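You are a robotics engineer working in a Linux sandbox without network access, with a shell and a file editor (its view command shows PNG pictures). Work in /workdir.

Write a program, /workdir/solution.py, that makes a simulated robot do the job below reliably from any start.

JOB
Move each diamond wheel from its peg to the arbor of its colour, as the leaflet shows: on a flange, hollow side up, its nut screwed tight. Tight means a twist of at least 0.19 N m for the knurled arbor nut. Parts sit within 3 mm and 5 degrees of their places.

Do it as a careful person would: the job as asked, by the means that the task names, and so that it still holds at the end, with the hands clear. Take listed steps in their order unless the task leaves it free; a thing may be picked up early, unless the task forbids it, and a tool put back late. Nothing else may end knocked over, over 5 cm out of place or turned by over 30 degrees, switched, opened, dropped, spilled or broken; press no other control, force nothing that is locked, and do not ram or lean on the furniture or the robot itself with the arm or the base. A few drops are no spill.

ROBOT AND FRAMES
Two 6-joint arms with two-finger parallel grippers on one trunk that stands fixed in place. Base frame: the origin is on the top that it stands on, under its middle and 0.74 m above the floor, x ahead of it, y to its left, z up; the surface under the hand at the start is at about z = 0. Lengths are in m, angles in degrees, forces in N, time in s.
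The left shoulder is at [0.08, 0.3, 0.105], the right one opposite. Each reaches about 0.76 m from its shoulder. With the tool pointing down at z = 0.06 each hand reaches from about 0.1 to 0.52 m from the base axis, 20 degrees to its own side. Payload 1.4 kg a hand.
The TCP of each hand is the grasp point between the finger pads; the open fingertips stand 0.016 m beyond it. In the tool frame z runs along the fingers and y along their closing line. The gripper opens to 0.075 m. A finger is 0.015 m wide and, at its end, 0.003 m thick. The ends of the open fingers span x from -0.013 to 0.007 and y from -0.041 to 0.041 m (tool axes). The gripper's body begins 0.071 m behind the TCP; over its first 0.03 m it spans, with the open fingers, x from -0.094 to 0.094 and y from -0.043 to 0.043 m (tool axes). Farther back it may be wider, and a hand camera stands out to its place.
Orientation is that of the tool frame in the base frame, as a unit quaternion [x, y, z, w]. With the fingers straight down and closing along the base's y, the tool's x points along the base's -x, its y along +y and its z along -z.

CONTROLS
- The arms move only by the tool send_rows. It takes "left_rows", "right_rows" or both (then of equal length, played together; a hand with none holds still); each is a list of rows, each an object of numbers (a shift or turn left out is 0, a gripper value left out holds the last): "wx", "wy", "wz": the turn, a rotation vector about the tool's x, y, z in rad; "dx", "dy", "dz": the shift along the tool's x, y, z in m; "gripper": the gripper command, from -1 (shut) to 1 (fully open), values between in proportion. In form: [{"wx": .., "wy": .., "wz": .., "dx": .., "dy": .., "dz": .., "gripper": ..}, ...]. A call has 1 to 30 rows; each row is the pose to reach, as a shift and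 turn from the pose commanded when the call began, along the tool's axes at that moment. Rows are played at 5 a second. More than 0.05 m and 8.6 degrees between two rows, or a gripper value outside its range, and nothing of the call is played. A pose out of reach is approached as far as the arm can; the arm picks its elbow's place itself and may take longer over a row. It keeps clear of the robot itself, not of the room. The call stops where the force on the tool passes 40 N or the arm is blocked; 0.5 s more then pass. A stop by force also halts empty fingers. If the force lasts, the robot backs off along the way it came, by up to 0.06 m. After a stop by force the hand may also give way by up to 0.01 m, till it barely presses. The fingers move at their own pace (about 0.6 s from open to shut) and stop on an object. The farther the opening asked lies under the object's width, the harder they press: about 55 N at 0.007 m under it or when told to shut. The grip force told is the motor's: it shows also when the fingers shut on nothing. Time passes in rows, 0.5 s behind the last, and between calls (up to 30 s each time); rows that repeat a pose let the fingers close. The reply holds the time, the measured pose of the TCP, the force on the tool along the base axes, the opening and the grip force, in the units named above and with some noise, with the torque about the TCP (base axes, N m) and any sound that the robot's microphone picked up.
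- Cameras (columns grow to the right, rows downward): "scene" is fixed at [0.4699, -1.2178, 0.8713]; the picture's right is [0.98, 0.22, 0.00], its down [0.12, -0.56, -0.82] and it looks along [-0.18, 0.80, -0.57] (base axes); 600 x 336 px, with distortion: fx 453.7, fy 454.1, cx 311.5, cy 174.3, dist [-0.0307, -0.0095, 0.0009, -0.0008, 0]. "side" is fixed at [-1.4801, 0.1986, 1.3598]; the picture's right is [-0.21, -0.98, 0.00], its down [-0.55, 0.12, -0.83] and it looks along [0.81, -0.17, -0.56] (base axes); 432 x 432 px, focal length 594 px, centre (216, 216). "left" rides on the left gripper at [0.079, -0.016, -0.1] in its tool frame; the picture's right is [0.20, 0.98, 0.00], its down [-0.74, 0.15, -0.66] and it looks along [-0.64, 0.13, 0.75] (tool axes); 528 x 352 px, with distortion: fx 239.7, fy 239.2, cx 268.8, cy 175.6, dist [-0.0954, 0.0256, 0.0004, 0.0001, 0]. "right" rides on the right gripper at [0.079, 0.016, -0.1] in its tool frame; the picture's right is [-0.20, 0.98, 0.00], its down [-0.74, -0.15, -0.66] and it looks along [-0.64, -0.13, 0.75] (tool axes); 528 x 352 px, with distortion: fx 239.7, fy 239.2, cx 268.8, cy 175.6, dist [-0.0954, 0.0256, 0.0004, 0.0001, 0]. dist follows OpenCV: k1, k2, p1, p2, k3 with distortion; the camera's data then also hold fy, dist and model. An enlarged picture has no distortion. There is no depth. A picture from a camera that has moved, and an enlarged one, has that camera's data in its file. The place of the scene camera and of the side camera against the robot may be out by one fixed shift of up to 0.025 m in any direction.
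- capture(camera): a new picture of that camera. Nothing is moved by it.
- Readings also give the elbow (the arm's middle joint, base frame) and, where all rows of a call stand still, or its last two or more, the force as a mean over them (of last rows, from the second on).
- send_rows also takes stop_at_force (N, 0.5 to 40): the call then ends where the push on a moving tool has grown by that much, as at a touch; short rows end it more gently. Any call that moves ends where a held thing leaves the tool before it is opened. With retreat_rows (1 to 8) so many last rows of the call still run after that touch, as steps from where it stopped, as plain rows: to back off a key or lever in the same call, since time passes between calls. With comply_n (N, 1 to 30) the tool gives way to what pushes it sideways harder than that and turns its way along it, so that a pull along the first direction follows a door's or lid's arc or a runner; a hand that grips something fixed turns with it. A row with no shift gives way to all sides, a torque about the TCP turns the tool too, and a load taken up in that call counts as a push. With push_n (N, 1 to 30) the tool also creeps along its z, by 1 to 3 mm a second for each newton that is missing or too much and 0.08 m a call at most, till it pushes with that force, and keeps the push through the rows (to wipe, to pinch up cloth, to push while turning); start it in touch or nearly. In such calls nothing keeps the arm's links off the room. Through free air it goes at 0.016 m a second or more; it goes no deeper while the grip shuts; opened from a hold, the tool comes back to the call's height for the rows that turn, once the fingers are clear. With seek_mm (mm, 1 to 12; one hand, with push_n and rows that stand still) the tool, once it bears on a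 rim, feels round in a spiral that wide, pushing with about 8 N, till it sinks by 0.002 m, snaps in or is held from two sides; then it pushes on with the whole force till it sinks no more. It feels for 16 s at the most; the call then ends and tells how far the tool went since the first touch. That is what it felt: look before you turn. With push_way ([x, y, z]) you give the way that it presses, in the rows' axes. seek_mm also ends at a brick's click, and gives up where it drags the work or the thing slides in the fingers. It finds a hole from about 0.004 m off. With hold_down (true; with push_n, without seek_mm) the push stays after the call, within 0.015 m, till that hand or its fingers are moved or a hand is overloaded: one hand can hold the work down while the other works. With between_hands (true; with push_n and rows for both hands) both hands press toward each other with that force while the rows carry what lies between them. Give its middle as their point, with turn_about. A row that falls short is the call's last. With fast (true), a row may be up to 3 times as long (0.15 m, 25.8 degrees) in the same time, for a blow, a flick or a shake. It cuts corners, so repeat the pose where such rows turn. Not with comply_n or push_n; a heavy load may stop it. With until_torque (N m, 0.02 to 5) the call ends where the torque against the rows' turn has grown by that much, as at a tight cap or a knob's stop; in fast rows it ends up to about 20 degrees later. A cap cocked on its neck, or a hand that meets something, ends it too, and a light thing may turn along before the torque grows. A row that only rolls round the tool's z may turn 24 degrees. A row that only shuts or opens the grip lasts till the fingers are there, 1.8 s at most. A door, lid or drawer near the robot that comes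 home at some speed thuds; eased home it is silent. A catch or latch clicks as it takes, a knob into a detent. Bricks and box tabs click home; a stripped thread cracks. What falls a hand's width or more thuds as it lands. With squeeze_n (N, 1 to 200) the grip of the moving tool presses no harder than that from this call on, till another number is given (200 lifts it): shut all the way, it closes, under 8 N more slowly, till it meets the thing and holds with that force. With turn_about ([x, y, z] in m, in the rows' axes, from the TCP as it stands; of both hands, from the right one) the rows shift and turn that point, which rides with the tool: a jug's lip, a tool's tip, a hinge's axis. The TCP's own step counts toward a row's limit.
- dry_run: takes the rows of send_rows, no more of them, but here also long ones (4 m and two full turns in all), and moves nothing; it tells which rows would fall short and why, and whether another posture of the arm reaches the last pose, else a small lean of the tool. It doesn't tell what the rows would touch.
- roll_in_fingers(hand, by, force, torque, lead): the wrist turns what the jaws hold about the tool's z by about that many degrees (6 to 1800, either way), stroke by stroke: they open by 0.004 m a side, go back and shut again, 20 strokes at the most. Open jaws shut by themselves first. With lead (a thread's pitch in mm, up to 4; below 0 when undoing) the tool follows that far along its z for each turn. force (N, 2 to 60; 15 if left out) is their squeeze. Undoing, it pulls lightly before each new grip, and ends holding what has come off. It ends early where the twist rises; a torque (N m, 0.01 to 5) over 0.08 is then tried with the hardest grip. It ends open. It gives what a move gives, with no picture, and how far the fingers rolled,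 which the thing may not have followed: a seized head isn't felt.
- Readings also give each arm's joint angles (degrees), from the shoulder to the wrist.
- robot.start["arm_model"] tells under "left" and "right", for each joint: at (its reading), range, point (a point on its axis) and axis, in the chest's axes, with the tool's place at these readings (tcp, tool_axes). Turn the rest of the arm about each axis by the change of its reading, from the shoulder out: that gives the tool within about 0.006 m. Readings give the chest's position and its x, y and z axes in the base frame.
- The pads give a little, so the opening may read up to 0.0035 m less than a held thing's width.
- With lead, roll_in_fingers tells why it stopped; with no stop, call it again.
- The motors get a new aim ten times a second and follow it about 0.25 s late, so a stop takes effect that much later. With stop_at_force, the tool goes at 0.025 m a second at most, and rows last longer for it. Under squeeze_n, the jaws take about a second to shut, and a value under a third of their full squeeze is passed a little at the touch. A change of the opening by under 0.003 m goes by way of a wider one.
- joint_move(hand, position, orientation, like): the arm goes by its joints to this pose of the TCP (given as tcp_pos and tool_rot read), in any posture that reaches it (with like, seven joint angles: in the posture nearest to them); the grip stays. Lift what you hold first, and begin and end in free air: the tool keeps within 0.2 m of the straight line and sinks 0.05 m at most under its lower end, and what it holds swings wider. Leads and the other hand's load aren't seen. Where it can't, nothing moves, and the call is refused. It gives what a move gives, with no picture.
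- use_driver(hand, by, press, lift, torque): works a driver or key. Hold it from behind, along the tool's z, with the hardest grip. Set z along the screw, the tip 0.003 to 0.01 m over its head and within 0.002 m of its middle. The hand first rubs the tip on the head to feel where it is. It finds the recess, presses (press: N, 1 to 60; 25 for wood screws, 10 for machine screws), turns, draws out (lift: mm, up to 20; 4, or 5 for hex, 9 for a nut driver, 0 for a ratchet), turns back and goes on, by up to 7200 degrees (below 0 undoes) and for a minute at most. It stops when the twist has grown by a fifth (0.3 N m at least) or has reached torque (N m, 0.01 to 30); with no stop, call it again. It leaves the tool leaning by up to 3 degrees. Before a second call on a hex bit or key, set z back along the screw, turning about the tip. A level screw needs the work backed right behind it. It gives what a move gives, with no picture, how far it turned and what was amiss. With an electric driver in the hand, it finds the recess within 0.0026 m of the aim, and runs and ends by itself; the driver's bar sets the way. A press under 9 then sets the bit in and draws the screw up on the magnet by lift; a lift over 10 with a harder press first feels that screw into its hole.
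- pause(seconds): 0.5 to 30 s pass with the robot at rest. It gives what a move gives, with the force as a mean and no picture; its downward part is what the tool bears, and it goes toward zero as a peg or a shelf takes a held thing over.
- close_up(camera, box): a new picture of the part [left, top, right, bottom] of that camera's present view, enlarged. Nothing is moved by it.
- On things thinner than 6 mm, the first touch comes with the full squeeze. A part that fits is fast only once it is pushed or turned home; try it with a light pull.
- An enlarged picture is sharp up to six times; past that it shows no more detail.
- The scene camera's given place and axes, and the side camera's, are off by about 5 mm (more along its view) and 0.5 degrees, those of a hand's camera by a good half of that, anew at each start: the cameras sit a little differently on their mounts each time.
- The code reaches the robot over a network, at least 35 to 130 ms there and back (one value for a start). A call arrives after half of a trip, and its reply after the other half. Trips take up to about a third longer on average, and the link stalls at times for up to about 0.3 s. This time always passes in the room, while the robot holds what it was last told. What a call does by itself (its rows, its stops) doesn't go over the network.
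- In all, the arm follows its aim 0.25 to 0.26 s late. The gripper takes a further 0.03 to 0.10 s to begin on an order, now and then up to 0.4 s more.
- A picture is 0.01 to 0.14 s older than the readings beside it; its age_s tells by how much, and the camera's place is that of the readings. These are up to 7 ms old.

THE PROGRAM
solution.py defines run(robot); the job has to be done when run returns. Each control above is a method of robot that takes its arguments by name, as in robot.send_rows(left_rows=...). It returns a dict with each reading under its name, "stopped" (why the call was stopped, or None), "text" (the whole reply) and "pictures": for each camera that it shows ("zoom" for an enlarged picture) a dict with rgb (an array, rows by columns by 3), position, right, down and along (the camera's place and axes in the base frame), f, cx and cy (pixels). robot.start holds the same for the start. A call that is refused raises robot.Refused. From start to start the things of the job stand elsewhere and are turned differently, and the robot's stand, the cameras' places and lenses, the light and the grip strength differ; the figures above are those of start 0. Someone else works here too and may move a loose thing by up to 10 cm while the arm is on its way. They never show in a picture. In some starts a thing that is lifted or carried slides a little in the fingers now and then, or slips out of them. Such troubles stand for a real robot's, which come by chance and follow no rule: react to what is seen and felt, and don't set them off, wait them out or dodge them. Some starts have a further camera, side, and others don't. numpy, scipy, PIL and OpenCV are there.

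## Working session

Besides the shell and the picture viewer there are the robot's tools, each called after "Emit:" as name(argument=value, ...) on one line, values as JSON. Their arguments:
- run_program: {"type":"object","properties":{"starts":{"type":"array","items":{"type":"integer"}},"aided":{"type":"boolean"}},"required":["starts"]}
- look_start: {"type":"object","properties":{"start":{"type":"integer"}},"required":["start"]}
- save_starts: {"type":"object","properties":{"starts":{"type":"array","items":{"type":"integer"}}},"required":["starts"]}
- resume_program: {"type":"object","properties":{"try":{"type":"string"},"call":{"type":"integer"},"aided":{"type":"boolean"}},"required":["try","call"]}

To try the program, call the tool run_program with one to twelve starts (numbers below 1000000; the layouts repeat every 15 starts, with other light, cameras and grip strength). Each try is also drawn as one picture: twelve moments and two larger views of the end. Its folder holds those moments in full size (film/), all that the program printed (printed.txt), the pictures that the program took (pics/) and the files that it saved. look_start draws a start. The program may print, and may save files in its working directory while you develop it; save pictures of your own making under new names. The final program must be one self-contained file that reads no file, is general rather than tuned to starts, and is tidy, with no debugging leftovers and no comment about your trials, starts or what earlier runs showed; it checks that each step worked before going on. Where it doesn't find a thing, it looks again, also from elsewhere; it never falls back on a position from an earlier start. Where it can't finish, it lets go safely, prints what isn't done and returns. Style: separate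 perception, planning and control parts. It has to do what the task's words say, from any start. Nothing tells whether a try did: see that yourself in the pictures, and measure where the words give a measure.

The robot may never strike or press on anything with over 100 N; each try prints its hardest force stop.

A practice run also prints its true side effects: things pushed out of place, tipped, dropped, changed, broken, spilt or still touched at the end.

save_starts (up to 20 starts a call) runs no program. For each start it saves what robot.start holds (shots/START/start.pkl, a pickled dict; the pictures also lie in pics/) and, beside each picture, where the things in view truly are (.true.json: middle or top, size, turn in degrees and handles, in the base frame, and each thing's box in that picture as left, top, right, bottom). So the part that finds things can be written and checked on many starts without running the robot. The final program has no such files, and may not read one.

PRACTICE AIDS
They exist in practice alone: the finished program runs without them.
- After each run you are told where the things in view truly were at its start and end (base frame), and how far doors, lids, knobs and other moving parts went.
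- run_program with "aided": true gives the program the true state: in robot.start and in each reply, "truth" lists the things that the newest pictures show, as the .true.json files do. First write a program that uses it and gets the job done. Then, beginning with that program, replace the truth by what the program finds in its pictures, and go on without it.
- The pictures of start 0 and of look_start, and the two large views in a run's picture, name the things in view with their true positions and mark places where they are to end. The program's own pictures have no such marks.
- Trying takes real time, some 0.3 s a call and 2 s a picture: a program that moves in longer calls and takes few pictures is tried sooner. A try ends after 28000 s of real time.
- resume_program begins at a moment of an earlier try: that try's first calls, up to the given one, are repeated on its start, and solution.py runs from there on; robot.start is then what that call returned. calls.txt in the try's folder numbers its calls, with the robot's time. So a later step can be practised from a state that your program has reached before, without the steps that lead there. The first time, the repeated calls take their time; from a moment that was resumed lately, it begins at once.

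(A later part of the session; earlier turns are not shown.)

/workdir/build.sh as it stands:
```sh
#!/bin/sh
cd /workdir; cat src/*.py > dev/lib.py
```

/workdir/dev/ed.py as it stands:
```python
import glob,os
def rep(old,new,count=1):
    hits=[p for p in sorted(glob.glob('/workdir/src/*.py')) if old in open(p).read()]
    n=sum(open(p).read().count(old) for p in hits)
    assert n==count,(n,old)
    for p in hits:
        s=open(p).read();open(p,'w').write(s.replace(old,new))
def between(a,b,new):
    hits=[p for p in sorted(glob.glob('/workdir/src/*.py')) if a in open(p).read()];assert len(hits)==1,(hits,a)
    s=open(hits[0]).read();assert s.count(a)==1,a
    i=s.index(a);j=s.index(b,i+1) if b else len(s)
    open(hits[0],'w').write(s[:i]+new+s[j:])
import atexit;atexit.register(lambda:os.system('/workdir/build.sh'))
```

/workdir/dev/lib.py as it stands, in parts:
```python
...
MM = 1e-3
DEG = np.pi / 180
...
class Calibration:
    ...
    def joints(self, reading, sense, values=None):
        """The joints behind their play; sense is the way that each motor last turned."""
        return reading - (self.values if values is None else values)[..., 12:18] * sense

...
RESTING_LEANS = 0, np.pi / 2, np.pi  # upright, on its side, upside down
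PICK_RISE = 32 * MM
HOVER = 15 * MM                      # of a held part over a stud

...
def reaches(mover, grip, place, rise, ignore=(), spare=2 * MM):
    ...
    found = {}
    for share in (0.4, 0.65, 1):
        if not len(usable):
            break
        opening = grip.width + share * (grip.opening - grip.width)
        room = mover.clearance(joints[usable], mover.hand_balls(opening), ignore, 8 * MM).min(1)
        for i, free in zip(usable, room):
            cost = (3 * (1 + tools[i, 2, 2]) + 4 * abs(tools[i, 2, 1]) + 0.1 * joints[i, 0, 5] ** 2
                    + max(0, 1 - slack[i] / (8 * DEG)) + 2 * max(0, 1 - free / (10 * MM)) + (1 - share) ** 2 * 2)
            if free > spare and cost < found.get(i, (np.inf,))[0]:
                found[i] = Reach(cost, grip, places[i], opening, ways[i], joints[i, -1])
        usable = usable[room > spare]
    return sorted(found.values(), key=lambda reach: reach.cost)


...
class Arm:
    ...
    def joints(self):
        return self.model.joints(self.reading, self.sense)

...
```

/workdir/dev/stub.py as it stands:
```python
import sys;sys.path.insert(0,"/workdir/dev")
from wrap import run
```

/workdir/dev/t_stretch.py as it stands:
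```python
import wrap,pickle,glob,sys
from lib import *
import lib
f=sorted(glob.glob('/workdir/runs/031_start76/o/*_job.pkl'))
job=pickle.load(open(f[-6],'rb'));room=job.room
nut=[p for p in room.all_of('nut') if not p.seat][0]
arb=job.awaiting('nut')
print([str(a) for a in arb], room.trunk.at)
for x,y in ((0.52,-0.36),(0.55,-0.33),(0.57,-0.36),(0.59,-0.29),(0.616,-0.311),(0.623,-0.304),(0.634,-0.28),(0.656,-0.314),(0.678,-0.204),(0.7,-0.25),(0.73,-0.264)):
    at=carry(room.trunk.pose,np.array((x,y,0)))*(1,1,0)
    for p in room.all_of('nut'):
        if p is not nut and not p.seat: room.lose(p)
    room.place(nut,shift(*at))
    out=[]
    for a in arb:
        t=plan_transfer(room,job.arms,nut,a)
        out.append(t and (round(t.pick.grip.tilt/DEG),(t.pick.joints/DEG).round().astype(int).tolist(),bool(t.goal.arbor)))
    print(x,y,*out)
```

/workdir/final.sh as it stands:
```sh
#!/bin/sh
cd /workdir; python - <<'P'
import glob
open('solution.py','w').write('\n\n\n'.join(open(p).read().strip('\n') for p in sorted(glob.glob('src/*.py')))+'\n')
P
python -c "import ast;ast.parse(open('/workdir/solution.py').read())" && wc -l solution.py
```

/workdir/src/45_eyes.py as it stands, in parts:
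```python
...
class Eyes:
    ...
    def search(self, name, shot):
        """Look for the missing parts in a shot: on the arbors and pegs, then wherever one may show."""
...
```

```bash
cd /workdir/dev && python - <<'P'
from ed import *
rep('''                    + max(0, 1 - slack[i] / (8 * DEG)) + 2 * max(0, 1 - free / (10 * MM)) + (1 - share) ** 2 * 2)
''','''                    + max(0, 1 - slack[i] / (8 * DEG)) + max(0, STEADY_ELBOW - joints[i, -1, 2]) / (12 * DEG)
                    + 2 * max(0, 1 - free / (10 * MM)) + (1 - share) ** 2 * 2)
''')
rep('''PICK_RISE = 32 * MM
''','''STEADY_ELBOW = 50 * DEG              # a straighter arm wanders, and its force readings swell
PICK_RISE = 32 * MM
''')
P
python t_stretch.py 2>&1 | tail -14
```

```text
['green arbor', 'red arbor', 'blue arbor'] [-0.3592 -0.1357  0.    ]
0.52 -0.36 (0, [-13, 44, 56, 78, -1, 83], True) (0, [-13, 44, 56, 78, -1, 83], True) (5, [-11, 46, 51, 79, 3, 62], True)
0.55 -0.33 (-5, [-11, 46, 53, 78, -6, 100], True) (-5, [-11, 46, 53, 78, -6, 100], True) (15, [-4, 45, 53, 65, 0, 2], True)
0.57 -0.36 (20, [-7, 46, 53, 59, -1, -1], True) (20, [-7, 46, 53, 59, -1, -1], True) (20, [-7, 46, 53, 59, -1, -1], True)
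0.59 -0.29 (25, [0, 45, 55, 53, -8, -15], True) (25, [0, 45, 55, 53, -8, -15], True) (25, [0, 45, 55, 53, -8, -15], True)
0.616 -0.311 (30, [-2, 46, 55, 47, -6, -10], True) (30, [-2, 46, 55, 47, -6, -10], True) (30, [-2, 46, 55, 47, -6, -10], True)
0.623 -0.304 (30, [-1, 48, 51, 49, -6, -9], True) (30, [-1, 48, 51, 49, -6, -9], True) (30, [-1, 48, 51, 49, -6, -9], True)
0.634 -0.28 (30, [1, 53, 43, 52, -5, -7], True) (30, [1, 53, 43, 52, -5, -7], True) (30, [1, 53, 43, 52, -5, -7], True)
0.656 -0.314 (40, [-2, 46, 59, 33, -2, -3], False) (40, [-2, 46, 59, 33, -2, -3], False) (40, [-2, 46, 59, 33, -2, -3], False)
0.678 -0.204 (50, [2, 54, 48, 34, -33, -32], False) (50, [2, 54, 48, 34, -33, -32], False) (50, [2, 54, 48, 34, -33, -32], False)
0.7 -0.25 (50, [5, 49, 58, 20, 3, 2], False) (50, [5, 49, 58, 20, 3, 2], False) (50, [5, 49, 58, 20, 3, 2], False)
0.73 -0.264 (50, [3, 61, 38, 29, 1, 1], False) (50, [3, 61, 38, 29, 1, 1], False) (50, [3, 61, 38, 29, 1, 1], False)
```

```bash
cd /workdir && ./build.sh; cp dev/stub.py solution.py
```

```text
(no output)
```

Emit:
run_program(starts=[144,145,146,147,148,149,150,151,152,153,154,157], aided=true)

```text
start 144: the program ran to its end; ended at 826 s after 421 calls; force stops 0; side effects: none; picture: runs/037_start144/film.png
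truly, at the start (base frame, m): backing flange middle [0.087, 0.545, 0.007], turned -145.0 degrees; green diamond wheel middle [0.38, 0.295, 0.038], turned -90.0 degrees; backing flange middle [0.315, 0.284, 0.007], turned -12.0 degrees; red diamond wheel middle [0.38, 0.165, 0.038], turned -90.0 degrees; backing flange middle [0.185, 0.557, 0.007], turned 33.0 degrees; blue diamond wheel middle [0.38, 0.425, 0.038], turned -90.0 degrees; knurled arbor nut middle [0.489, -0.043, 0.022], turned 13.0 degrees; knurled arbor nut middle [0.097, 0.091, 0.022], turned 101.0 degrees; knurled arbor nut middle [0.154, 0.19, 0.022], turned 159.0 degrees; grinding segment middle [0.402, -0.275, 0.049], turned 0.0 degrees; grinding segment middle [0.363, -0.275, 0.049], turned 0.0 degrees; grinding segment middle [0.324, -0.275, 0.049], turned 0.0 degrees; grinding segment middle [0.285, -0.275, 0.049], turned 0.0 degrees; segment holder middle [0.305, -0.275, 0.011], turned -90.0 degrees; wheel magazine leaflet middle [0.548, 0.345, 0.133], turned -91.0 degrees; grinding segment middle [0.246, -0.275, 0.049], turned 0.0 degrees
truly, at the end (base frame, m): backing flange middle [0.235, 0.425, 0.035], turned 152.0 degrees; green diamond wheel middle [0.235, 0.425, 0.056], turned -49.0 degrees; backing flange middle [0.235, 0.165, 0.035], turned -57.0 degrees; red diamond wheel middle [0.235, 0.295, 0.056], turned -71.0 degrees; backing flange middle [0.235, 0.295, 0.035], turned -28.0 degrees; blue diamond wheel middle [0.235, 0.165, 0.056], turned -152.0 degrees; knurled arbor nut middle [0.235, 0.295, 0.072], turned 81.0 degrees; knurled arbor nut middle [0.235, 0.165, 0.072], turned 138.0 degrees; knurled arbor nut middle [0.235, 0.425, 0.072], turned -156.0 degrees
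calls 421 real 952 cpu 60

start 145: the program ran to its end; ended at 912 s after 456 calls; force stops 0; side effects: none; picture: runs/037_start145/film.png
truly, at the start (base frame, m): backing flange middle [0.11, -0.019, 0.007], turned -15.0 degrees; green diamond wheel middle [0.414, -0.088, 0.038], turned -45.0 degrees; backing flange middle [0.2, 0.182, 0.007], turned 158.0 degrees; red diamond wheel middle [0.506, -0.18, 0.038], turned -45.0 degrees; backing flange middle [0.143, -0.145, 0.007], turned -176.0 degrees; blue diamond wheel middle [0.322, 0.004, 0.038], turned -45.0 degrees; knurled arbor nut middle [0.239, -0.286, 0.022], turned -133.0 degrees; knurled arbor nut middle [0.619, -0.327, 0.022], turned -89.0 degrees; knurled arbor nut middle [0.497, -0.423, 0.022], turned -10.0 degrees; wheel magazine leaflet middle [0.572, -0.004, 0.133], turned -46.0 degrees; clamp disc middle [0.643, -0.481, 0.013], turned -5.0 degrees; grinding segment middle [0.695, -0.613, 0.049], turned 45.0 degrees; grinding segment middle [0.722, -0.586, 0.049], turned 45.0 degrees; grinding segment middle [0.75, -0.558, 0.049], turned 45.0 degrees
truly, at the end (base frame, m): green diamond wheel middle [0.22, -0.099, 0.056], turned -27.0 degrees; backing flange middle [0.219, -0.099, 0.035], turned 137.0 degrees; red diamond wheel middle [0.311, -0.191, 0.056], turned -10.0 degrees; backing flange middle [0.403, -0.283, 0.035], turned 155.0 degrees; blue diamond wheel middle [0.404, -0.283, 0.056], turned -87.0 degrees; knurled arbor nut middle [0.403, -0.283, 0.072], turned -118.0 degrees; knurled arbor nut middle [0.219, -0.099, 0.072], turned -36.0 degrees; knurled arbor nut middle [0.311, -0.191, 0.072], turned 28.0 degrees
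calls 456 real 1032 cpu 58

start 146: the program ran to its end; ended at 862 s after 435 calls; force stops 0; side effects: none; picture: runs/037_start146/film.png
truly, at the start (base frame, m): backing flange middle [0.133, 0.039, 0.007], turned 119.0 degrees; green diamond wheel middle [0.378, -0.053, 0.038], turned -45.0 degrees; backing flange middle [0.048, 0.149, 0.007], turned -99.0 degrees; red diamond wheel middle [0.47, -0.145, 0.038], turned -45.0 degrees; backing flange middle [0.144, -0.194, 0.007], turned 15.0 degrees; blue diamond wheel middle [0.286, 0.039, 0.038], turned -45.0 degrees; knurled arbor nut middle [0.62, -0.261, 0.022], turned -116.0 degrees; knurled arbor nut middle [0.486, -0.336, 0.022], turned 18.0 degrees; knurled arbor nut middle [0.381, -0.371, 0.022], turned 125.0 degrees; clamp disc middle [0.608, -0.445, 0.013], turned -5.0 degrees; wheel magazine leaflet middle [0.517, 0.024, 0.133], turned -45.0 degrees; grinding segment middle [0.659, -0.578, 0.049], turned 45.0 degrees; grinding segment middle [0.687, -0.55, 0.049], turned 45.0 degrees; grinding segment middle [0.715, -0.523, 0.049], turned 45.0 degrees; grinding segment middle [0.742, -0.495, 0.049], turned 45.0 degrees; segment holder middle [0.728, -0.509, 0.011], turned -45.0 degrees
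truly, at the end (base frame, m): backing flange middle [0.184, -0.064, 0.035], turned 81.0 degrees; green diamond wheel middle [0.184, -0.064, 0.056], turned -30.0 degrees; backing flange middle [0.275, -0.156, 0.035], turned -166.0 degrees; red diamond wheel middle [0.275, -0.155, 0.056], turned -1.0 degrees; backing flange middle [0.367, -0.248, 0.035], turned 16.0 degrees; blue diamond wheel middle [0.368, -0.247, 0.056], turned -89.0 degrees; knurled arbor nut middle [0.184, -0.064, 0.072], turned 16.0 degrees; knurled arbor nut middle [0.368, -0.247, 0.072], turned 63.0 degrees; knurled arbor nut middle [0.276, -0.156, 0.072], turned -176.0 degrees
the right arm finds no free way. [91, 93, 94]x3; the held thing left the tool [204]x1; calls 435 real 1003 cpu 73

start 147: the program ran to its end; ended at 879 s after 455 calls; force stops 0; side effects: none; picture: runs/037_start147/film.png
truly, at the start (base frame, m): backing flange middle [0.27, 0.549, 0.007], turned -88.0 degrees; green diamond wheel middle [0.38, 0.295, 0.038], turned -90.0 degrees; backing flange middle [0.015, 0.467, 0.007], turned -52.0 degrees; red diamond wheel middle [0.38, 0.165, 0.038], turned -90.0 degrees; backing flange middle [0.517, 0.588, 0.007], turned 21.0 degrees; blue diamond wheel middle [0.38, 0.425, 0.038], turned -90.0 degrees; knurled arbor nut middle [0.322, 0.08, 0.022], turned 55.0 degrees; knurled arbor nut middle [0.482, 0.004, 0.022], turned -36.0 degrees; knurled arbor nut middle [0.308, 0.322, 0.022], turned 89.0 degrees; grinding segment middle [0.402, -0.275, 0.049], turned 0.0 degrees; grinding segment middle [0.363, -0.275, 0.049], turned 0.0 degrees; grinding segment middle [0.324, -0.275, 0.049], turned 0.0 degrees; grinding segment middle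 [0.285, -0.275, 0.049], turned 0.0 degrees; wheel magazine leaflet middle [0.548, 0.311, 0.133], turned -93.0 degrees; segment holder middle [0.305, -0.275, 0.011], turned -90.0 degrees; grinding segment middle [0.246, -0.275, 0.049], turned 0.0 degrees
truly, at the end (base frame, m): backing flange middle [0.235, 0.165, 0.035], turned -178.0 degrees; green diamond wheel middle [0.235, 0.425, 0.056], turned -59.0 degrees; backing flange middle [0.235, 0.425, 0.035], turned -142.0 degrees; red diamond wheel middle [0.235, 0.295, 0.056], turned -66.0 degrees; backing flange middle [0.235, 0.295, 0.035], turned 110.0 degrees; blue diamond wheel middle [0.235, 0.165, 0.056], turned -146.0 degrees; knurled arbor nut middle [0.235, 0.165, 0.072], turned 62.0 degrees; knurled arbor nut middle [0.235, 0.295, 0.072], turned 24.0 degrees; knurled arbor nut middle [0.235, 0.425, 0.072], turned 119.0 degrees; brass wedge middle [0.205, -0.64, 0.026], turned 0.0 degrees; wedge holder middle [0.305, -0.666, 0.009], turned -90.0 degrees
calls 455 real 991 cpu 62

start 148: the program ran to its end; ended at 894 s after 467 calls; force stops 0; side effects: none; picture: runs/037_start148/film.png
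truly, at the start (base frame, m): backing flange middle [0.15, 0.049, 0.007], turned -106.0 degrees; green diamond wheel middle [0.449, -0.053, 0.038], turned -45.0 degrees; backing flange middle [0.229, -0.236, 0.007], turned -172.0 degrees; red diamond wheel middle [0.54, -0.144, 0.038], turned -44.0 degrees; backing flange middle [0.264, 0.127, 0.007], turned -139.0 degrees; blue diamond wheel middle [0.357, 0.039, 0.038], turned -45.0 degrees; knurled arbor nut middle [0.427, -0.373, 0.022], turned -38.0 degrees; knurled arbor nut middle [0.518, -0.365, 0.022], turned -60.0 degrees; knurled arbor nut middle [0.634, -0.28, 0.022], turned 27.0 degrees; clamp disc middle [0.679, -0.445, 0.013], turned -5.0 degrees; wheel magazine leaflet middle [0.572, 0.087, 0.133], turned -43.0 degrees; grinding segment middle [0.73, -0.578, 0.049], turned 45.0 degrees
truly, at the end (base frame, m): backing flange middle [0.255, -0.064, 0.035], turned -143.0 degrees; green diamond wheel middle [0.254, -0.064, 0.056], turned -49.0 degrees; backing flange middle [0.438, -0.247, 0.035], turned -114.0 degrees; red diamond wheel middle [0.346, -0.156, 0.056], turned -100.0 degrees; backing flange middle [0.346, -0.156, 0.035], turned 93.0 degrees; blue diamond wheel middle [0.438, -0.247, 0.056], turned -101.0 degrees; knurled arbor nut middle [0.438, -0.247, 0.072], turned -23.0 degrees; knurled arbor nut middle [0.346, -0.156, 0.072], turned -112.0 degrees; knurled arbor nut middle [0.255, -0.064, 0.072], turned 72.0 degrees
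the held thing left the tool [92]x1; calls 467 real 1025 cpu 70

start 149: the program ran to its end; ended at 944 s after 465 calls; force stops 0; side effects: none; picture: runs/037_start149/film.png
truly, at the start (base frame, m): backing flange middle [0.149, -0.143, 0.007], turned -75.0 degrees; green diamond wheel middle [0.414, -0.018, 0.038], turned -45.0 degrees; backing flange middle [0.174, 0.218, 0.007], turned 174.0 degrees; red diamond wheel middle [0.506, -0.11, 0.038], turned -45.0 degrees; backing flange middle [0.272, 0.247, 0.007], turned -125.0 degrees; blue diamond wheel middle [0.322, 0.074, 0.038], turned -45.0 degrees; knurled arbor nut middle [0.267, -0.34, 0.022], turned 124.0 degrees; knurled arbor nut middle [0.565, -0.22, 0.022], turned 33.0 degrees; knurled arbor nut middle [0.296, -0.249, 0.022], turned 69.0 degrees; clamp disc middle [0.643, -0.41, 0.013], turned -5.0 degrees; wheel magazine leaflet middle [0.569, 0.074, 0.133], turned -46.0 degrees; grinding segment middle [0.695, -0.543, 0.049], turned 45.0 degrees; grinding segment middle [0.722, -0.515, 0.049], turned 45.0 degrees; grinding segment middle [0.75, -0.488, 0.049], turned 45.0 degrees; grinding segment middle [0.777, -0.46, 0.049], turned 45.0 degrees; segment holder middle [0.764, -0.474, 0.011], turned -45.0 degrees
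truly, at the end (base frame, m): backing flange middle [0.403, -0.212, 0.035], turned -105.0 degrees; green diamond wheel middle [0.219, -0.029, 0.056], turned -10.0 degrees; backing flange middle [0.22, -0.028, 0.035], turned -3.0 degrees; red diamond wheel middle [0.311, -0.121, 0.056], turned -3.0 degrees; backing flange middle [0.311, -0.12, 0.035], turned -140.0 degrees; blue diamond wheel middle [0.403, -0.212, 0.056], turned -110.0 degrees; knurled arbor nut middle [0.403, -0.212, 0.072], turned -154.0 degrees; knurled arbor nut middle [0.311, -0.12, 0.072], turned 48.0 degrees; knurled arbor nut middle [0.219, -0.028, 0.072], turned 174.0 degrees
calls 465 real 1076 cpu 66

start 150: the program ran to its end; ended at 898 s after 540 calls; force stops 0; side effects: none; picture: runs/037_start150/film.png
truly, at the start (base frame, m): backing flange middle [0.295, 0.209, 0.007], turned 123.0 degrees; green diamond wheel middle [0.414, -0.088, 0.038], turned -45.0 degrees; backing flange middle [0.142, -0.189, 0.007], turned 21.0 degrees; red diamond wheel middle [0.506, -0.18, 0.038], turned -45.0 degrees; backing flange middle [0.117, -0.043, 0.007], turned 101.0 degrees; blue diamond wheel middle [0.322, 0.004, 0.038], turned -45.0 degrees; knurled arbor nut middle [0.454, -0.438, 0.022], turned -40.0 degrees; knurled arbor nut middle [0.231, -0.302, 0.022], turned 4.0 degrees; knurled arbor nut middle [0.591, -0.288, 0.022], turned 117.0 degrees; clamp disc middle [0.643, -0.481, 0.013], turned -5.0 degrees; wheel magazine leaflet middle [0.541, 0.04, 0.133], turned -46.0 degrees; grinding segment middle [0.695, -0.613, 0.049], turned 45.0 degrees; grinding segment middle [0.722, -0.586, 0.049], turned 45.0 degrees; grinding segment middle [0.75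, -0.558, 0.049], turned 45.0 degrees
truly, at the end (base frame, m): backing flange middle [0.219, -0.099, 0.035], turned 108.0 degrees; green diamond wheel middle [0.219, -0.099, 0.056], turned -34.0 degrees; red diamond wheel middle [0.311, -0.191, 0.056], turned -63.0 degrees; backing flange middle [0.311, -0.191, 0.035], turned 161.0 degrees; blue diamond wheel middle [0.403, -0.283, 0.056], turned -98.0 degrees; knurled arbor nut middle [0.311, -0.191, 0.072], turned -11.0 degrees; knurled arbor nut middle [0.403, -0.283, 0.072], turned 79.0 degrees; knurled arbor nut middle [0.219, -0.099, 0.072], turned 170.0 degrees
calls 540 real 1088 cpu 73

start 151: the program ran to its end; ended at 933 s after 464 calls; force stops 0; side effects: none; picture: runs/037_start151/film.png
truly, at the start (base frame, m): backing flange middle [0.102, 0.039, 0.007], turned -13.0 degrees; green diamond wheel middle [0.449, -0.053, 0.038], turned -45.0 degrees; backing flange middle [0.378, 0.241, 0.007], turned -52.0 degrees; red diamond wheel middle [0.541, -0.145, 0.038], turned -45.0 degrees; backing flange middle [0.195, 0.177, 0.007], turned -77.0 degrees; blue diamond wheel middle [0.357, 0.039, 0.038], turned -45.0 degrees; knurled arbor nut middle [0.509, -0.216, 0.022], turned 140.0 degrees; knurled arbor nut middle [0.622, -0.262, 0.022], turned 162.0 degrees; knurled arbor nut middle [0.318, -0.301, 0.022], turned 102.0 degrees; clamp disc middle [0.679, -0.445, 0.013], turned -5.0 degrees; wheel magazine leaflet middle [0.603, 0.018, 0.133], turned -47.0 degrees; grinding segment middle [0.73, -0.578, 0.049], turned 45.0 degrees; grinding segment middle [0.758, -0.55, 0.049], turned 45.0 degrees
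truly, at the end (base frame, m): backing flange middle [0.438, -0.248, 0.035], turned -96.0 degrees; green diamond wheel middle [0.255, -0.064, 0.056], turned -5.0 degrees; backing flange middle [0.254, -0.064, 0.035], turned 165.0 degrees; red diamond wheel middle [0.347, -0.155, 0.056], turned -99.0 degrees; backing flange middle [0.346, -0.156, 0.035], turned -40.0 degrees; blue diamond wheel middle [0.438, -0.248, 0.056], turned -71.0 degrees; knurled arbor nut middle [0.438, -0.247, 0.072], turned 140.0 degrees; knurled arbor nut middle [0.255, -0.064, 0.072], turned -168.0 degrees; knurled arbor nut middle [0.346, -0.156, 0.072], turned 139.0 degrees
calls 464 real 1017 cpu 65

start 152: the program ran to its end; ended at 1029 s after 552 calls; force stops 0; side effects: none; picture: runs/037_start152/film.png
truly, at the start (base frame, m): backing flange middle [0.145, -0.199, 0.007], turned 21.0 degrees; green diamond wheel middle [0.449, -0.053, 0.038], turned -45.0 degrees; backing flange middle [0.109, 0.032, 0.007], turned 135.0 degrees; red diamond wheel middle [0.541, -0.145, 0.038], turned -45.0 degrees; backing flange middle [0.061, 0.134, 0.007], turned 172.0 degrees; blue diamond wheel middle [0.357, 0.039, 0.038], turned -45.0 degrees; knurled arbor nut middle [0.379, -0.418, 0.022], turned -180.0 degrees; knurled arbor nut middle [0.231, -0.297, 0.022], turned 84.0 degrees; knurled arbor nut middle [0.616, -0.311, 0.022], turned 155.0 degrees; wheel magazine leaflet middle [0.559, 0.088, 0.133], turned -42.0 degrees; clamp disc middle [0.679, -0.445, 0.013], turned -5.0 degrees; grinding segment middle [0.73, -0.578, 0.049], turned 45.0 degrees
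truly, at the end (base frame, m): backing flange middle [0.438, -0.248, 0.035], turned 22.0 degrees; green diamond wheel middle [0.254, -0.063, 0.056], turned 23.0 degrees; backing flange middle [0.347, -0.155, 0.035], turned 75.0 degrees; red diamond wheel middle [0.346, -0.156, 0.056], turned 3.0 degrees; backing flange middle [0.254, -0.064, 0.035], turned 124.0 degrees; blue diamond wheel middle [0.438, -0.247, 0.056], turned -56.0 degrees; knurled arbor nut middle [0.346, -0.156, 0.072], turned -120.0 degrees; knurled arbor nut middle [0.438, -0.247, 0.072], turned 43.0 degrees; knurled arbor nut middle [0.255, -0.064, 0.072], turned -145.0 degrees
the right arm finds no free way. [170, 171]x2; calls 552 real 1210 cpu 83

start 153: the program ran to its end; ended at 971 s after 490 calls; force stops 0; side effects: none; picture: runs/037_start153/film.png
truly, at the start (base frame, m): backing flange middle [0.338, 0.208, 0.007], turned 78.0 degrees; green diamond wheel middle [0.414, -0.088, 0.038], turned -45.0 degrees; backing flange middle [0.124, -0.013, 0.007], turned 104.0 degrees; red diamond wheel middle [0.506, -0.18, 0.038], turned -45.0 degrees; backing flange middle [0.251, 0.243, 0.007], turned -150.0 degrees; blue diamond wheel middle [0.322, 0.004, 0.038], turned -45.0 degrees; knurled arbor nut middle [0.202, -0.235, 0.022], turned 137.0 degrees; knurled arbor nut middle [0.623, -0.304, 0.022], turned 166.0 degrees; knurled arbor nut middle [0.3, -0.457, 0.022], turned -110.0 degrees; clamp disc middle [0.643, -0.481, 0.013], turned -5.0 degrees; wheel magazine leaflet middle [0.542, 0.023, 0.133], turned -47.0 degrees; grinding segment middle [0.722, -0.586, 0.049], turned 45.0 degrees; grinding segment middle [0.695, -0.613, 0.049], turned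 45.0 degrees; grinding segment middle [0.75, -0.558, 0.049], turned 45.0 degrees
truly, at the end (base frame, m): backing flange middle [0.219, -0.099, 0.035], turned -110.0 degrees; green diamond wheel middle [0.22, -0.099, 0.056], turned 2.0 degrees; backing flange middle [0.403, -0.283, 0.035], turned 29.0 degrees; red diamond wheel middle [0.311, -0.191, 0.056], turned -18.0 degrees; backing flange middle [0.311, -0.191, 0.035], turned 165.0 degrees; blue diamond wheel middle [0.402, -0.283, 0.056], turned -88.0 degrees; knurled arbor nut middle [0.403, -0.283, 0.072], turned 145.0 degrees; knurled arbor nut middle [0.219, -0.099, 0.072], turned -141.0 degrees; knurled arbor nut middle [0.311, -0.191, 0.072], turned -49.0 degrees
calls 490 real 1096 cpu 80

start 154: the program ran to its end; ended at 996 s after 525 calls; force stops 0; side effects: none; picture: runs/037_start154/film.png
truly, at the start (base frame, m): backing flange middle [0.23, -0.236, 0.007], turned -160.0 degrees; green diamond wheel middle [0.414, -0.088, 0.038], turned -45.0 degrees; backing flange middle [0.17, 0.116, 0.007], turned -54.0 degrees; red diamond wheel middle [0.505, -0.179, 0.038], turned -45.0 degrees; backing flange middle [0.198, 0.03, 0.007], turned 3.0 degrees; blue diamond wheel middle [0.322, 0.004, 0.038], turned -45.0 degrees; knurled arbor nut middle [0.581, -0.273, 0.022], turned -133.0 degrees; knurled arbor nut middle [0.571, -0.35, 0.022], turned 53.0 degrees; knurled arbor nut middle [0.666, -0.23, 0.022], turned -82.0 degrees; wheel magazine leaflet middle [0.551, 0.049, 0.133], turned -45.0 degrees; clamp disc middle [0.643, -0.481, 0.013], turned -5.0 degrees; grinding segment middle [0.695, -0.613, 0.049], turned 45.0 degrees; grinding segment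 middle [0.722, -0.586, 0.049], turned 45.0 degrees
truly, at the end (base frame, m): backing flange middle [0.403, -0.283, 0.035], turned 132.0 degrees; green diamond wheel middle [0.219, -0.099, 0.056], turned 6.0 degrees; backing flange middle [0.22, -0.099, 0.035], turned -76.0 degrees; red diamond wheel middle [0.311, -0.191, 0.056], turned -65.0 degrees; backing flange middle [0.312, -0.191, 0.035], turned -26.0 degrees; blue diamond wheel middle [0.403, -0.283, 0.056], turned -98.0 degrees; knurled arbor nut middle [0.403, -0.283, 0.072], turned -133.0 degrees; knurled arbor nut middle [0.219, -0.099, 0.072], turned 120.0 degrees; knurled arbor nut middle [0.311, -0.191, 0.072], turned -59.0 degrees
the held thing left the tool [185]x1; the nut does not show clearly in the fingers. [264]x1; calls 525 real 1167 cpu 98

start 157: the program ran to its end; ended at 933 s after 473 calls; force stops 0; side effects: none; picture: runs/037_start157/film.png
truly, at the start (base frame, m): backing flange middle [0.148, 0.008, 0.007], turned -160.0 degrees; green diamond wheel middle [0.449, -0.053, 0.038], turned -45.0 degrees; backing flange middle [0.159, 0.125, 0.007], turned 158.0 degrees; red diamond wheel middle [0.541, -0.145, 0.038], turned -45.0 degrees; backing flange middle [0.308, 0.157, 0.007], turned -42.0 degrees; blue diamond wheel middle [0.357, 0.039, 0.038], turned -45.0 degrees; knurled arbor nut middle [0.73, -0.264, 0.022], turned -34.0 degrees; knurled arbor nut middle [0.351, -0.354, 0.022], turned 55.0 degrees; knurled arbor nut middle [0.586, -0.26, 0.022], turned 47.0 degrees; clamp disc middle [0.679, -0.445, 0.013], turned -5.0 degrees; wheel magazine leaflet middle [0.592, 0.075, 0.133], turned -45.0 degrees; grinding segment middle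 [0.73, -0.578, 0.049], turned 45.0 degrees; grinding segment middle [0.758, -0.55, 0.049], turned 45.0 degrees
truly, at the end (base frame, m): backing flange middle [0.438, -0.247, 0.035], turned 147.0 degrees; green diamond wheel middle [0.255, -0.063, 0.056], turned -40.0 degrees; backing flange middle [0.346, -0.156, 0.035], turned 150.0 degrees; red diamond wheel middle [0.346, -0.156, 0.056], turned -107.0 degrees; backing flange middle [0.254, -0.064, 0.035], turned -50.0 degrees; blue diamond wheel middle [0.439, -0.248, 0.056], turned -72.0 degrees; knurled arbor nut middle [0.255, -0.064, 0.072], turned -4.0 degrees; knurled arbor nut middle [0.438, -0.247, 0.072], turned 77.0 degrees; knurled arbor nut middle [0.346, -0.156, 0.072], turned 46.0 degrees
the fingers did not get to the nut. [379]x1; calls 473 real 1013 cpu 59
```

```bash
cd /workdir && ./final.sh; W=210 ./lg 037_start157 368 392; echo; ./br 037_start154 250 292
```

```text
2228 solution.py
#368 t696  look r False [0. 0. 0.] [0. 0. 0.] 0.3s
#368 t696 MEASURE nut True 0.84 [347.2 197.3 1. ] moved [-1.9 2.1 1. ] lean 0.21 seat None true-seen [ 0.8 -2.8 -1. ] tilt 0 yaw -34.0
#369 t699  mv r [ 0. 1.3 0. 0. -1.9 0. ] err [-0.1 -0.4 0.6 -0.3 0.2 0. ] [ 0.9 -1.3 1.5] F [-7.5, -0.7, -1.8] tw 0.03 w 61.9
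#369 t699  trim None [ 1.8 -0.3 3.1]
#370 t702  mv r [ 0.7 -0.4 8. -7.1 2. -0. ] err [ 0. 0.9 0.7 -0.1 0.1 0. ] [ -2.1 -2.4 -15.2] F [2.6, 0.5, -0.7] tw -0.01 w 61.9
#371 t704  mv r [ 0. -1. 0. 0. 0. 0.] err [ 0.1 0.6 -0. -0. -0.1 -0. ] [-0.9 0.3 -6.7] F [9.5, 0.3, -0.2] tw 0.05 w 61.9
#372 t707  mv r [ 0. -0.6 0. 0. 0. 0. ] err [ 0. 0.4 -0.2 0.1 -0.1 0. ] [-0.4 0. -3.6] F [11.0, 1.6, 0.1] tw 0.02 w 61.9
#373 t708  mv r [ 0. -0.3 0. 0. 0. 0. ] err [-0. 0.1 0.4 -0.3 -0. -0. ] [-0. -0.6 -2.7] F [-4.8, -0.2, -2.0] tw -0.01 w 61.9
#374 t710  mv r [ 0. -0.2 0. -0.5 0. 0. ] err [-0. 0.2 -0.2 0.5 0. 0.1] [-0.3 -1.2 -2.5] F [4.6, -0.2, -1.4] tw -0.01 w 61.9
#375 t712  mv r [ 0. -0.2 0. -0.3 0. 0. ] err [ 0. -0. -0.3 0. -0. 0. ] [0.5 1. 2.5] F [6.5, 0.4, 0.2] tw -0.01 w 61.9
#376 t714  mv r [0. 0.2 0. 0. 0. 0. ] err [ 0. -0.4 0.4 -0.2 0. 0. ] [-0.6 0.2 2.1] F [-8.6, -0.2, -2.7] tw -0.05 w 61.9
#377 t716  mv r [0. 0.2 0. 0. 0.4 0. ] err [ 0. 0.1 -0.7 0.5 -0.3 -0. ] [-0.5 1.1 2.4] F [2.1, -0.2, -0.4] tw -0.04 w 61.9
#378 t718  mv r [0. 0.2 0. 0. 0. 0. ] err [-0. -0.3 -0. -0.3 -0.1 -0. ] [1. 0.8 4.5] F [-6.1, -1.1, -2.3] tw 0.01 w 61.9
#378 t718  trim None [0.6 2.2 5.1]
#379 t721  mv r [-0. 0.7 -8.6 7.9 -0. -0. ] err [-0. 0.7 -2.3 1.3 -0. -0. ] [1.2 1.1 4.9] F [-2.1, -0.6, -2.0] tw 0.04 w 61.9
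#379 t721 PRINT Setback: the fingers did not get to the nut.
#379 t721 STEP
#380 t724  mv r [ 0. -2.3 0. 0. 0. 0. ] err [-0. 0.4 -1.6 0.1 -0.1 -0.1] [2.2 2.6 7.2] F [-1.6, -0.3, -0.6] tw 0.0 w 61.9
#380 t724 STEP nut
#380 t724 PLAN nut [347.2 197.3 1. ] -> green arbor ('right', (5.64), (50.0), (62.0), ([ 1., 62., 35., 30., -9., -7.]), ([ 140., -140., 0.])) 0.9s
#380 t724 == reach_for
#381 t725  jaws 62.0 61.9
#381 t725  route 2 [ 1. 62. 35. 30. -9. -7.] 0.1s
#383 t728  mv r [ -2.7 2.8 1.4 0.9 -13.4 -11.5] err [ 0.1 -0.1 -0.4 0.4 0.1 0.1] [-0.9 0.7 2.8] F [-5.1, -0.5, -1.1] tw -0.0 w 61.9
#385 t728  look r False [0. 0. 0.] [0. 0. 0.] 0.3s
#385 t728 MEASURE nut True 0.9 [349. 197.3 1.4] moved [ 1.8 -0. 0.4] lean 0.4 seat None true-seen [-1. -2.7 -1.4] tilt 0 yaw -34.0
#386 t730  mv r [0. 0. 0. 0. 0.8 0. ] err [ 0.1 -0. -0.5 0.1 0.1 0. ] [0.1 1.1 3.7] F [-7.0, -0.3, -2.4] tw 0.02 w 61.9
#386 t730  trim None [-0.5 0.4 5.9]
#387 t733  mv r [-0.4 -0.6 9.1 -8.2 -1.2 -0.2] err [-0.1 0.4 -0. -0.6 -0.2 -0.2] [ 1.4 1. -2.1] F [-7.4, 0.3, -2.7] tw -0.0 w 61.9
#388 t735  mv r [0. 0. 0. 0.5 0. 0. ] err [ 0. -0.1 -0.1 -0.4 -0. 0. ] [1.1 1.3 2.8] F [-7.3, -0.3, -2.3] tw 0.01 w 61.9
#389 t737  mv r [0. 0. 0. 0.5 0. 0. ] err [ 0. 0.2 -0.3 -0. -0. 0. ] [ 0.1 0.9 -0.6] F [6.3, -1.1, -1.1] tw 0.02 w 61.9
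#390 t739  mv r [0. 0. 0. 0.3 0. 0. ] err [ 0. -0.2 0.2 -0.1 0. -0. ] [-0.3 -0.2 0.5] F [-3.2, -0.7, -0.4] tw -0.02 w 61.9
#390 t739  trim None [-0.7 0. -0.4]
#390 t739 == take
#391 t741  jaws 0.0 37.1
#392 t743  mv r [-0. 1.2 -9.6 8.4 -0. -0. ] err [-0. 1.9 -1.2 3.4 -0. -0.1] [ -6.3 -7. -20.9] F [0.9, 0.4, -3.2] tw -0.04 w 37.1
#392 t743 == put
#392 t743  route 3 [-13. -32. 152. 7. -3. -2.] 1.1s

#256 jaws 0.0 36.9
#261 LOAD nut True 0.53 [122.4 -7.7 77.9] slip [-0.29 -0.33 0.1 ] [-0.2 -0.2 -0.1] lean 2.06 ts [ 0.7 0.2 -0.8] tilt 3
#264 LOAD nut False 0.49 [127.3 -1.5 69.4] slip [0 0 0] [0 0 0] lean 1.85 ts [ 0.9 0.3 -0.4] tilt 2
#264 PRINT the nut does not show clearly in the fingers.
#269 LOAD nut True 0.88 [ 157.4 -141.7 29.2] slip [ 0.39 0.07 -0.14] [-0.1 -0.1 0.3] lean 1.05 ts [ 0.7 0.7 -1.2] tilt 1
#274 MEASURE nut True 0.88 [ 155.4 -141.7 1.1] lean 0.24 ts [ 0.3 1.1 -1.1] tilt 0
#274 PLAN nut [250.8 133.7 0 ] -> blue arbor 'right', 1.6, 25.0, 62.0, [ 3, 43, 58, 52, -0, 3], [130, 0, 55]
#279 MEASURE nut True 0.83 [250.5 130.9 0.3] lean 0.16 ts [-1.5 1.4 -0.3] tilt 0
#286 jaws 0.0 37.2
#291 LOAD nut True 0.72 [126.1 -5.7 75.9] slip [ 0.03 0.36 -0.01] [ 0.1 -0.6 -0.1] lean 2.16 ts [ 0.5 0.3 -0.9] tilt 2
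```

```bash
cd /workdir && python - <<'P'
import re,glob,numpy as np,collections
D=collections.defaultdict(list)
for f in sorted(glob.glob('runs/0[23]*/log.txt')):
    r=f.split('/')[1]
    if int(r[:3])<25 or int(r.split('start')[1].split('_')[0])>=1000: continue
    tilt=None
    for l in open(f):
        m=re.search(r"PLAN (\w+ )?(\w+) .*\('(\w+)', \(([-\d.]+)\), \(([-\d.]+)\)",l)
        if m: tilt=float(m[5])
        m=re.search(r"(LOAD|MEASURE) (\w+ )?(flange|wheel|nut) (True|False) ([\d.]+)",l)
        if m: D[m[1],m[3],'arbor' in l or (m[1]=='LOAD' and abs(tilt or 0)>=20)].append((float(m[5]),r))
for k in sorted(D):
    v=sorted(D[k]);a=np.array([x[0] for x in v]);print(k,len(a),np.percentile(a,(1,5,25,50)).round(2),[(x,r[:3]+r[9:]) for x,r in v[:7]])
P
grep -n "SURE\|LIKELY\|likeness" src/45_eyes.py | head -50
```

```text
('LOAD', 'flange', False) 223 [0.69 0.72 0.76 0.79] [(0.66, '037154'), (0.69, '03176'), (0.69, '034121'), (0.7, '037152'), (0.7, '037154'), (0.71, '028107'), (0.71, '028109')]
('LOAD', 'flange', True) 39 [0.72 0.77 0.79 0.82] [(0.71, '02589'), (0.74, '028119'), (0.77, '037149'), (0.78, '02580'), (0.78, '02590'), (0.78, '037146'), (0.78, '037146')]
('LOAD', 'nut', False) 173 [0.63 0.65 0.74 0.77] [(0.62, '02899'), (0.63, '037144'), (0.63, '037147'), (0.64, '028107'), (0.64, '028107'), (0.64, '037144'), (0.64, '037145')]
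('LOAD', 'nut', True) 80 [0.5  0.54 0.67 0.72] [(0.49, '037154'), (0.5, '02594'), (0.53, '02594'), (0.53, '037154'), (0.54, '028109'), (0.55, '028103'), (0.55, '028109')]
('LOAD', 'wheel', False) 228 [0.73 0.74 0.79 0.81] [(0.71, '037149'), (0.72, '028111'), (0.73, '02597'), (0.73, '037154'), (0.73, '037154'), (0.74, '02581'), (0.74, '02594')]
('MEASURE', 'flange', False) 231 [0.34 0.46 0.7  0.78] [(0.23, '037144'), (0.27, '02589'), (0.32, '032121'), (0.39, '02576'), (0.39, '02583'), (0.39, '032121'), (0.39, '034121')]
('MEASURE', 'flange', True) 122 [0.73 0.79 0.85 0.88] [(0.56, '037147'), (0.73, '02576'), (0.74, '02578'), (0.75, '037153'), (0.78, '037146'), (0.79, '028109'), (0.79, '037150')]
('MEASURE', 'nut', False) 180 [0.18 0.51 0.82 0.86] [(0.0, '028109'), (0.18, '02586'), (0.18, '028105'), (0.24, '02594'), (0.26, '028109'), (0.29, '02592'), (0.29, '037146')]
('MEASURE', 'nut', True) 231 [0.58 0.66 0.76 0.83] [(0.5, '02590'), (0.55, '028103'), (0.56, '02594'), (0.62, '028109'), (0.62, '02899'), (0.62, '03176'), (0.64, '02576')]
('MEASURE', 'wheel', False) 117 [0.71 0.74 0.79 0.87] [(0.46, '037154'), (0.71, '037153'), (0.72, '028112'), (0.73, '02581'), (0.73, '028107'), (0.73, '037154'), (0.74, '02578')]
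('MEASURE', 'wheel', True) 114 [0.64 0.67 0.71 0.78] [(0.56, '037147'), (0.64, '037154'), (0.65, '037146'), (0.66, '02576'), (0.66, '028109'), (0.67, '02585'), (0.67, '028113')]
4:Match = namedtuple("Match", "likeness pose")
5:MET, SURE, PLAIN = 0.48, 0.63, 0.77  # likeness: enough for an expected thing, for a new one, and beyond doubt
95:        """The likeness (0 to 1) and pose of the best fit of one part, from guesses at its pose."""
104:            likeness = np.sqrt(support * outline_share(shot, part, fit.poses[trial], others, hidden)) - doubt
105:            if likeness > best.likeness + 0.03:
106:                best = Match(likeness, fit.poses[trial])
107:            if likeness > PLAIN:
117:        if match.likeness < (MET if part.seat else PLAIN):
119:            match = fresh if fresh.likeness > max(SURE, match.likeness + 0.08) else match
120:        if match.likeness >= MET:
125:        return match.likeness >= MET
134:                if self.best_fit(shot, part, guesses, part.cov).likeness < 0.8 * MET:
146:        if match.likeness < PLAIN:
150:            match = slipped if slipped.likeness > match.likeness + 0.12 else match
151:        if match.likeness >= MET:
153:        return match.likeness >= MET
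160:            if best.likeness < PLAIN and part.pose is not None:
162:                best = fallen if fallen.likeness > best.likeness + 0.07 else best
175:        for turn in (shift(), over)[:(match.likeness > MET) * (1 if part.kind == "flange" else 2)]:
179:            match = sized if sized.likeness > match.likeness + 0.05 * (sized.likeness < PLAIN) and not sunk else match
181:            if match.likeness < PLAIN or self.room.distance(carry(match.pose, FLANGE.skin), [part]).min() < 0.02:
206:            while match.likeness < SURE and spots[str(part)]:
210:            if match.likeness < SURE and name in FEET and part.kind == "flange":
212:            if match.likeness >= SURE:
219:        if square.likeness > PLAIN:
224:        return askew if askew.likeness > square.likeness + 0.08 else square
239:        likeness, frame = self.identify(shot, part, spot)
240:        if likeness < MET:
243:        likeness *= not self.room.in_trunk(middle)
244:        likeness *= self.room.distance(carry(frame, part.shape.skin), [self.room.leaflet]).min() > -6 * MM
246:            likeness *= 1.3 - 0.55 * brightness(shot, middle + 0.75 * (carry(frame, part.shape.skin) - middle))
248:            likeness -= PLAIN - SURE                                 # the disc is much like a wheel
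250:        return Match(likeness - 0.04 * np.clip(misses - 1, 0, 3), frame)
```

```bash
cd /workdir && sed -n 1,156p src/45_eyes.py; grep -n -B3 -A3 "MEASURE nut True 0.5 " runs/025_start90/log.txt | cut -c1-200; python - <<'P'
import cv2,glob,numpy as np
fs=sorted(glob.glob('/workdir/runs/037_start154/pics/*.png'));print([f.split('/')[-1] for f in fs if 295<int(f.split('/')[-1][:3])<330])
P
grep -n "LOAD nut False" -B2 runs/037_start154/log.txt | cut -c1-80
```

```text
# ---------------------------------------------------------------- perception: looking

Match = namedtuple("Match", "likeness pose")
MET, SURE, PLAIN = 0.48, 0.63, 0.77  # likeness: enough for an expected thing, for a new one, and beyond doubt
LOOSE = spread((0.3 * DEG, 0.3 * DEG, 0), (8 * MM, 8 * MM, 0.3 * MM))
SEATED = spread((0.3 * DEG, 0.3 * DEG, 0), (0.8 * MM, 0.8 * MM, 0.3 * MM))
THREADED = spread((DEG, DEG, 0), (0.5 * MM, 0.5 * MM, 3 * MM))
ASKEW = spread(8 * DEG, 5 * MM)


def is_seen(fit, body, least=0.42):
    return fit.count[body] >= 20 and fit.support[body] >= least


def zoom_box(view, points):
    """A part of a view, of the same proportions, that holds points of the camera's frame."""
    pixels = np.clip(view.project(points), 0, view.size)
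    low, high = pixels.min(0), pixels.max(0)
    size = view.size * np.clip(((high - low) / view.size).max(), 1 / 5, 0.7)
    corner = np.clip((low + high - size) / 2, 0, view.size - size)
    return np.r_[corner, corner + size].astype(int).tolist()


def ball_round(centre, radius):
    return centre + radius * np.vstack([np.roll(circle(8), k, 1) for k in range(3)])


def well_shown(camera, points):
    """Which points a hand's camera sees steeply enough, and clear of its gripper."""
    seen = local(camera, points)
    x, y, z = seen.T
    return (abs(x) < 0.9 * z) & (y > -0.6 * z) & (y < -0.1 * z) & (length(seen) < 2.2 * camera[2, 3])


class Eyes:
    """Takes pictures, and keeps the room and the arms' calibrations true to them."""

    def __init__(self, robot, room, arms):
        self.robot, self.room, self.arms = robot, room, arms

    def enlarge(self, name, shot, points):
        """The shot with an enlargement round some points of the room."""
        whole = shot.views[0]
        box = zoom_box(whole, local(shot.camera, points))
        view = View(self.robot.close_up(camera=name, box=box)["pictures"]["zoom"], whole.balance)
        for blocker in whole.blockers:
            view.block(blocker)
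        return shot._replace(views=[whole, view])

    def capture(self, name, camera, cov):
        view = View(self.robot.capture(camera=name)["pictures"][name])
        for arm in self.arms:
            centres, radii = arm.balls()
            for centre, radius in list(zip(centres, radii))[:6 if arm.name == name else None]:
                view.block(local(camera, ball_round(centre, radius)))
        return Shot([view], camera, cov)

    def look(self, arm, focus=None):
        """A shot from a hand, with its camera set right by the fixtures and seated parts in it."""
        shot = self.capture(arm.name, *arm.model.expect(arm.reading, arm.sense))
        for hull in gripper_hulls(arm.opening):
            shot.views[0].block(local(arm.model.lens(), hull))
        if focus is not None:
            shot = self.enlarge(arm.name, shot, focus)
        arm.model.latest = np.eye(4)
        arm.track_load()
        bodies, marks = self.room.bodies(), self.room.marks()
        doubt = np.sqrt(np.trace(shot.cov[3:, 3:]) + 0.2 ** 2 * np.trace(shot.cov[:3, :3]))
        camera, unsure = shot.camera, doubt > 5 * MM
        if unsure and not arm.load:
            camera = align_by_paint(shot.views[0], camera, shot.cov, bodies)
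        for reach in (np.clip(3 * doubt, 3 * MM, 7 * MM), 10 * MM):
            fit = fit_scene(shot.views, camera, 4 * shot.cov, bodies, reach, marks)
            seen = [body for body in marks if is_seen(fit, body)]
            if sum(body.colour is not None for body in seen) > unsure:
                fit = fit_scene(shot.views, fit.camera, 4 * shot.cov, bodies, 1.5 * MM, seen)
                arm.model.learn(arm.reading, arm.sense, fit.evidence)
                arm.track_load()
                return Shot(shot.views, fit.camera, fit.camera_cov)
        return shot

    def study_fingers(self, arm):
        """Learn from the fingertips' outlines how the camera sits on the gripper."""
        whole = View(self.robot.capture(camera=arm.name)["pictures"][arm.name])
        shot = Shot([whole], *arm.model.expect(None, None))
        shot = self.enlarge(arm.name, shot, ball_round(0 * UP, arm.opening / 2 + 0.02))
        fingers = Body("fingers", finger_shape(arm.opening), shift())
        fit = fit_scene(shot.views, shot.camera, shot.cov + spread(0, MM), [fingers], 6 * MM)
        if is_seen(fit, fingers, 0.65):
            arm.model.learn(None, None, fit.evidence)
        return is_seen(fit, fingers, 0.65)

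    def best_fit(self, shot, part, guesses, cov, reach=4 * MM):
        """The likeness (0 to 1) and pose of the best fit of one part, from guesses at its pose."""
        trial = Body(part.kind, part.shape, None, part.colour, cov)
        trial.held = part.held
        others = [body for body in self.room.bodies() if body is not part]
        best = Match(0, part.pose)
        for trial.pose in guesses:
            fit = fit_scene(shot.views, shot.camera, spread(0, 0), others + [trial], reach, [trial])
            support = fit.support[trial] * min(fit.count[trial] / 40, 1)
            hidden, doubt = (2 / 3, 0.08) if self.room.is_tucked(fit.poses[trial]) else (1 / 3, 0)
            likeness = np.sqrt(support * outline_share(shot, part, fit.poses[trial], others, hidden)) - doubt
            if likeness > best.likeness + 0.03:
                best = Match(likeness, fit.poses[trial])
            if likeness > PLAIN:
                break
        return best

    def measure(self, arm, part):
        """Look closely at a part where it is believed to lie. Tells whether it is there."""
        shot = self.look(arm, ball_round(part.middle, part.shape.radius + 0.022))
        sway = np.sqrt(np.diag(shot.cov[3:, 3:] + 0.15 ** 2 * shot.cov[:3, :3]))
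        guesses = [part.pose] + slide_match(shot, part, [part.pose], 20 * MM)
        match = self.best_fit(shot, part, guesses, part.cov + spread(0, sway))
        if match.likeness < (MET if part.seat else PLAIN):
            fresh = self.identify(shot, part, part.middle)
            match = fresh if fresh.likeness > max(SURE, match.likeness + 0.08) else match
        if match.likeness >= MET:
            self.room.place(part, match.pose)
        else:
            self.room.lose(part)
        self.review(shot, part)
        return match.likeness >= MET

    def review(self, shot, measured=None):
        """Miss the loose parts that a hand's camera should show plainly, and does not."""
        shot, eye = shot._replace(views=shot.views[:1]), shot.camera[:3, 3]
        for part in [part for part in self.room.parts if not (part.seat or part.held or part is measured)]:
            rim = part.middle + circle(8) * 0.025
            if well_shown(shot.camera, rim).all() and self.room.in_sight(rim, eye, [part]).all():
                guesses = [part.pose] + slide_match(shot, part, [part.pose], 10 * MM)
                if self.best_fit(shot, part, guesses, part.cov).likeness < 0.8 * MET:
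                    self.room.lose(part)

    def measure_load(self, arm, focus=()):
        """See how the held part sits in the fingers. Tells whether it was seen."""
        part, hold = arm.load
        arm.track_load()
        shot = self.look(arm, np.vstack([ball_round(part.middle, part.shape.radius + 0.012), *focus]))
        tool = shot.camera @ inverse(arm.model.lens())
        axes = np.kron(np.eye(2), tool[:3, :3])
        cov = axes @ spread(np.array((1.5, 3, 1.5)) * DEG, np.array((5, 1.5, 5)) * MM) @ axes.T
        match = self.best_fit(shot, part, [tool @ hold], cov, 5 * MM)
        if match.likeness < PLAIN:
            slips = [hinge(1, turn * DEG, (x * MM, 0, z * MM)) for turn in (0, 15, -15)
                     for x, z in ((0, 6), (7, 2), (-7, 2), (0, -4), (0, 12))]
            slipped = self.best_fit(shot, part, [tool @ slip @ hold for slip in slips], cov, 5 * MM)
            match = slipped if slipped.likeness > match.likeness + 0.12 else match
        if match.likeness >= MET:
            part.pose, arm.load = match.pose, (part, inverse(tool) @ match.pose)
        return match.likeness >= MET

    def identify(self, shot, part, spot):
        """The match of a part that shows at a spot: upright on the bench or, once it has been handled, anyhow."""
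603-  871 #499 t755  mv r [-0.2 -0.4 1.3 -1.5 -0.5 -0.3] err [ 0.1 -0.3 -0.6 0.8 0.2 1. ] [-0.1 0.1 3.3] F [2.7, 2.7, 1.7] tw 0.08 w 37.1
604-  873 #500 t757  jaws 62.0 62.2
605-  875 #502 t757  look r True [0.14 0.15 0.07] [0.8 0.3 0.2] 0.2s
606:  875 #502 t757 MEASURE nut True 0.5 [-129.6 -0.1 55.6] moved [ 0.4 -0.1 0.6] lean 1.12 seat green arbor true-seen [-0.1 -0.5 -0.6] tilt 0 yaw -29.0
607-  875 #502 t757 STEP nut
608-  875 #502 t757 == screw
609-  876 #503 t758  jaws 56.0 56.1
['297_right.png', '298_zoom.png', '300_right.png', '301_zoom.png', '306_right.png', '307_zoom.png', '311_right.png', '312_zoom.png', '316_right.png', '317_zoom.png', '329_right.png']
347-  532 #262 t378  mv r [ 0.1 0.2 0.7 -3. 0.4 0. ] err [ 0.1 1.2 -0.5 1. -0.2 
348-  534 #264 t378  look r True [-0.22 0.19 -0.3 ] [-0.2 0.7 0. ] 0.3s
349:  534 #264 t378 LOAD nut False 0.49 [127.3 -1.5 69.4] slip [0. 0. 0.] [0. 0.
```

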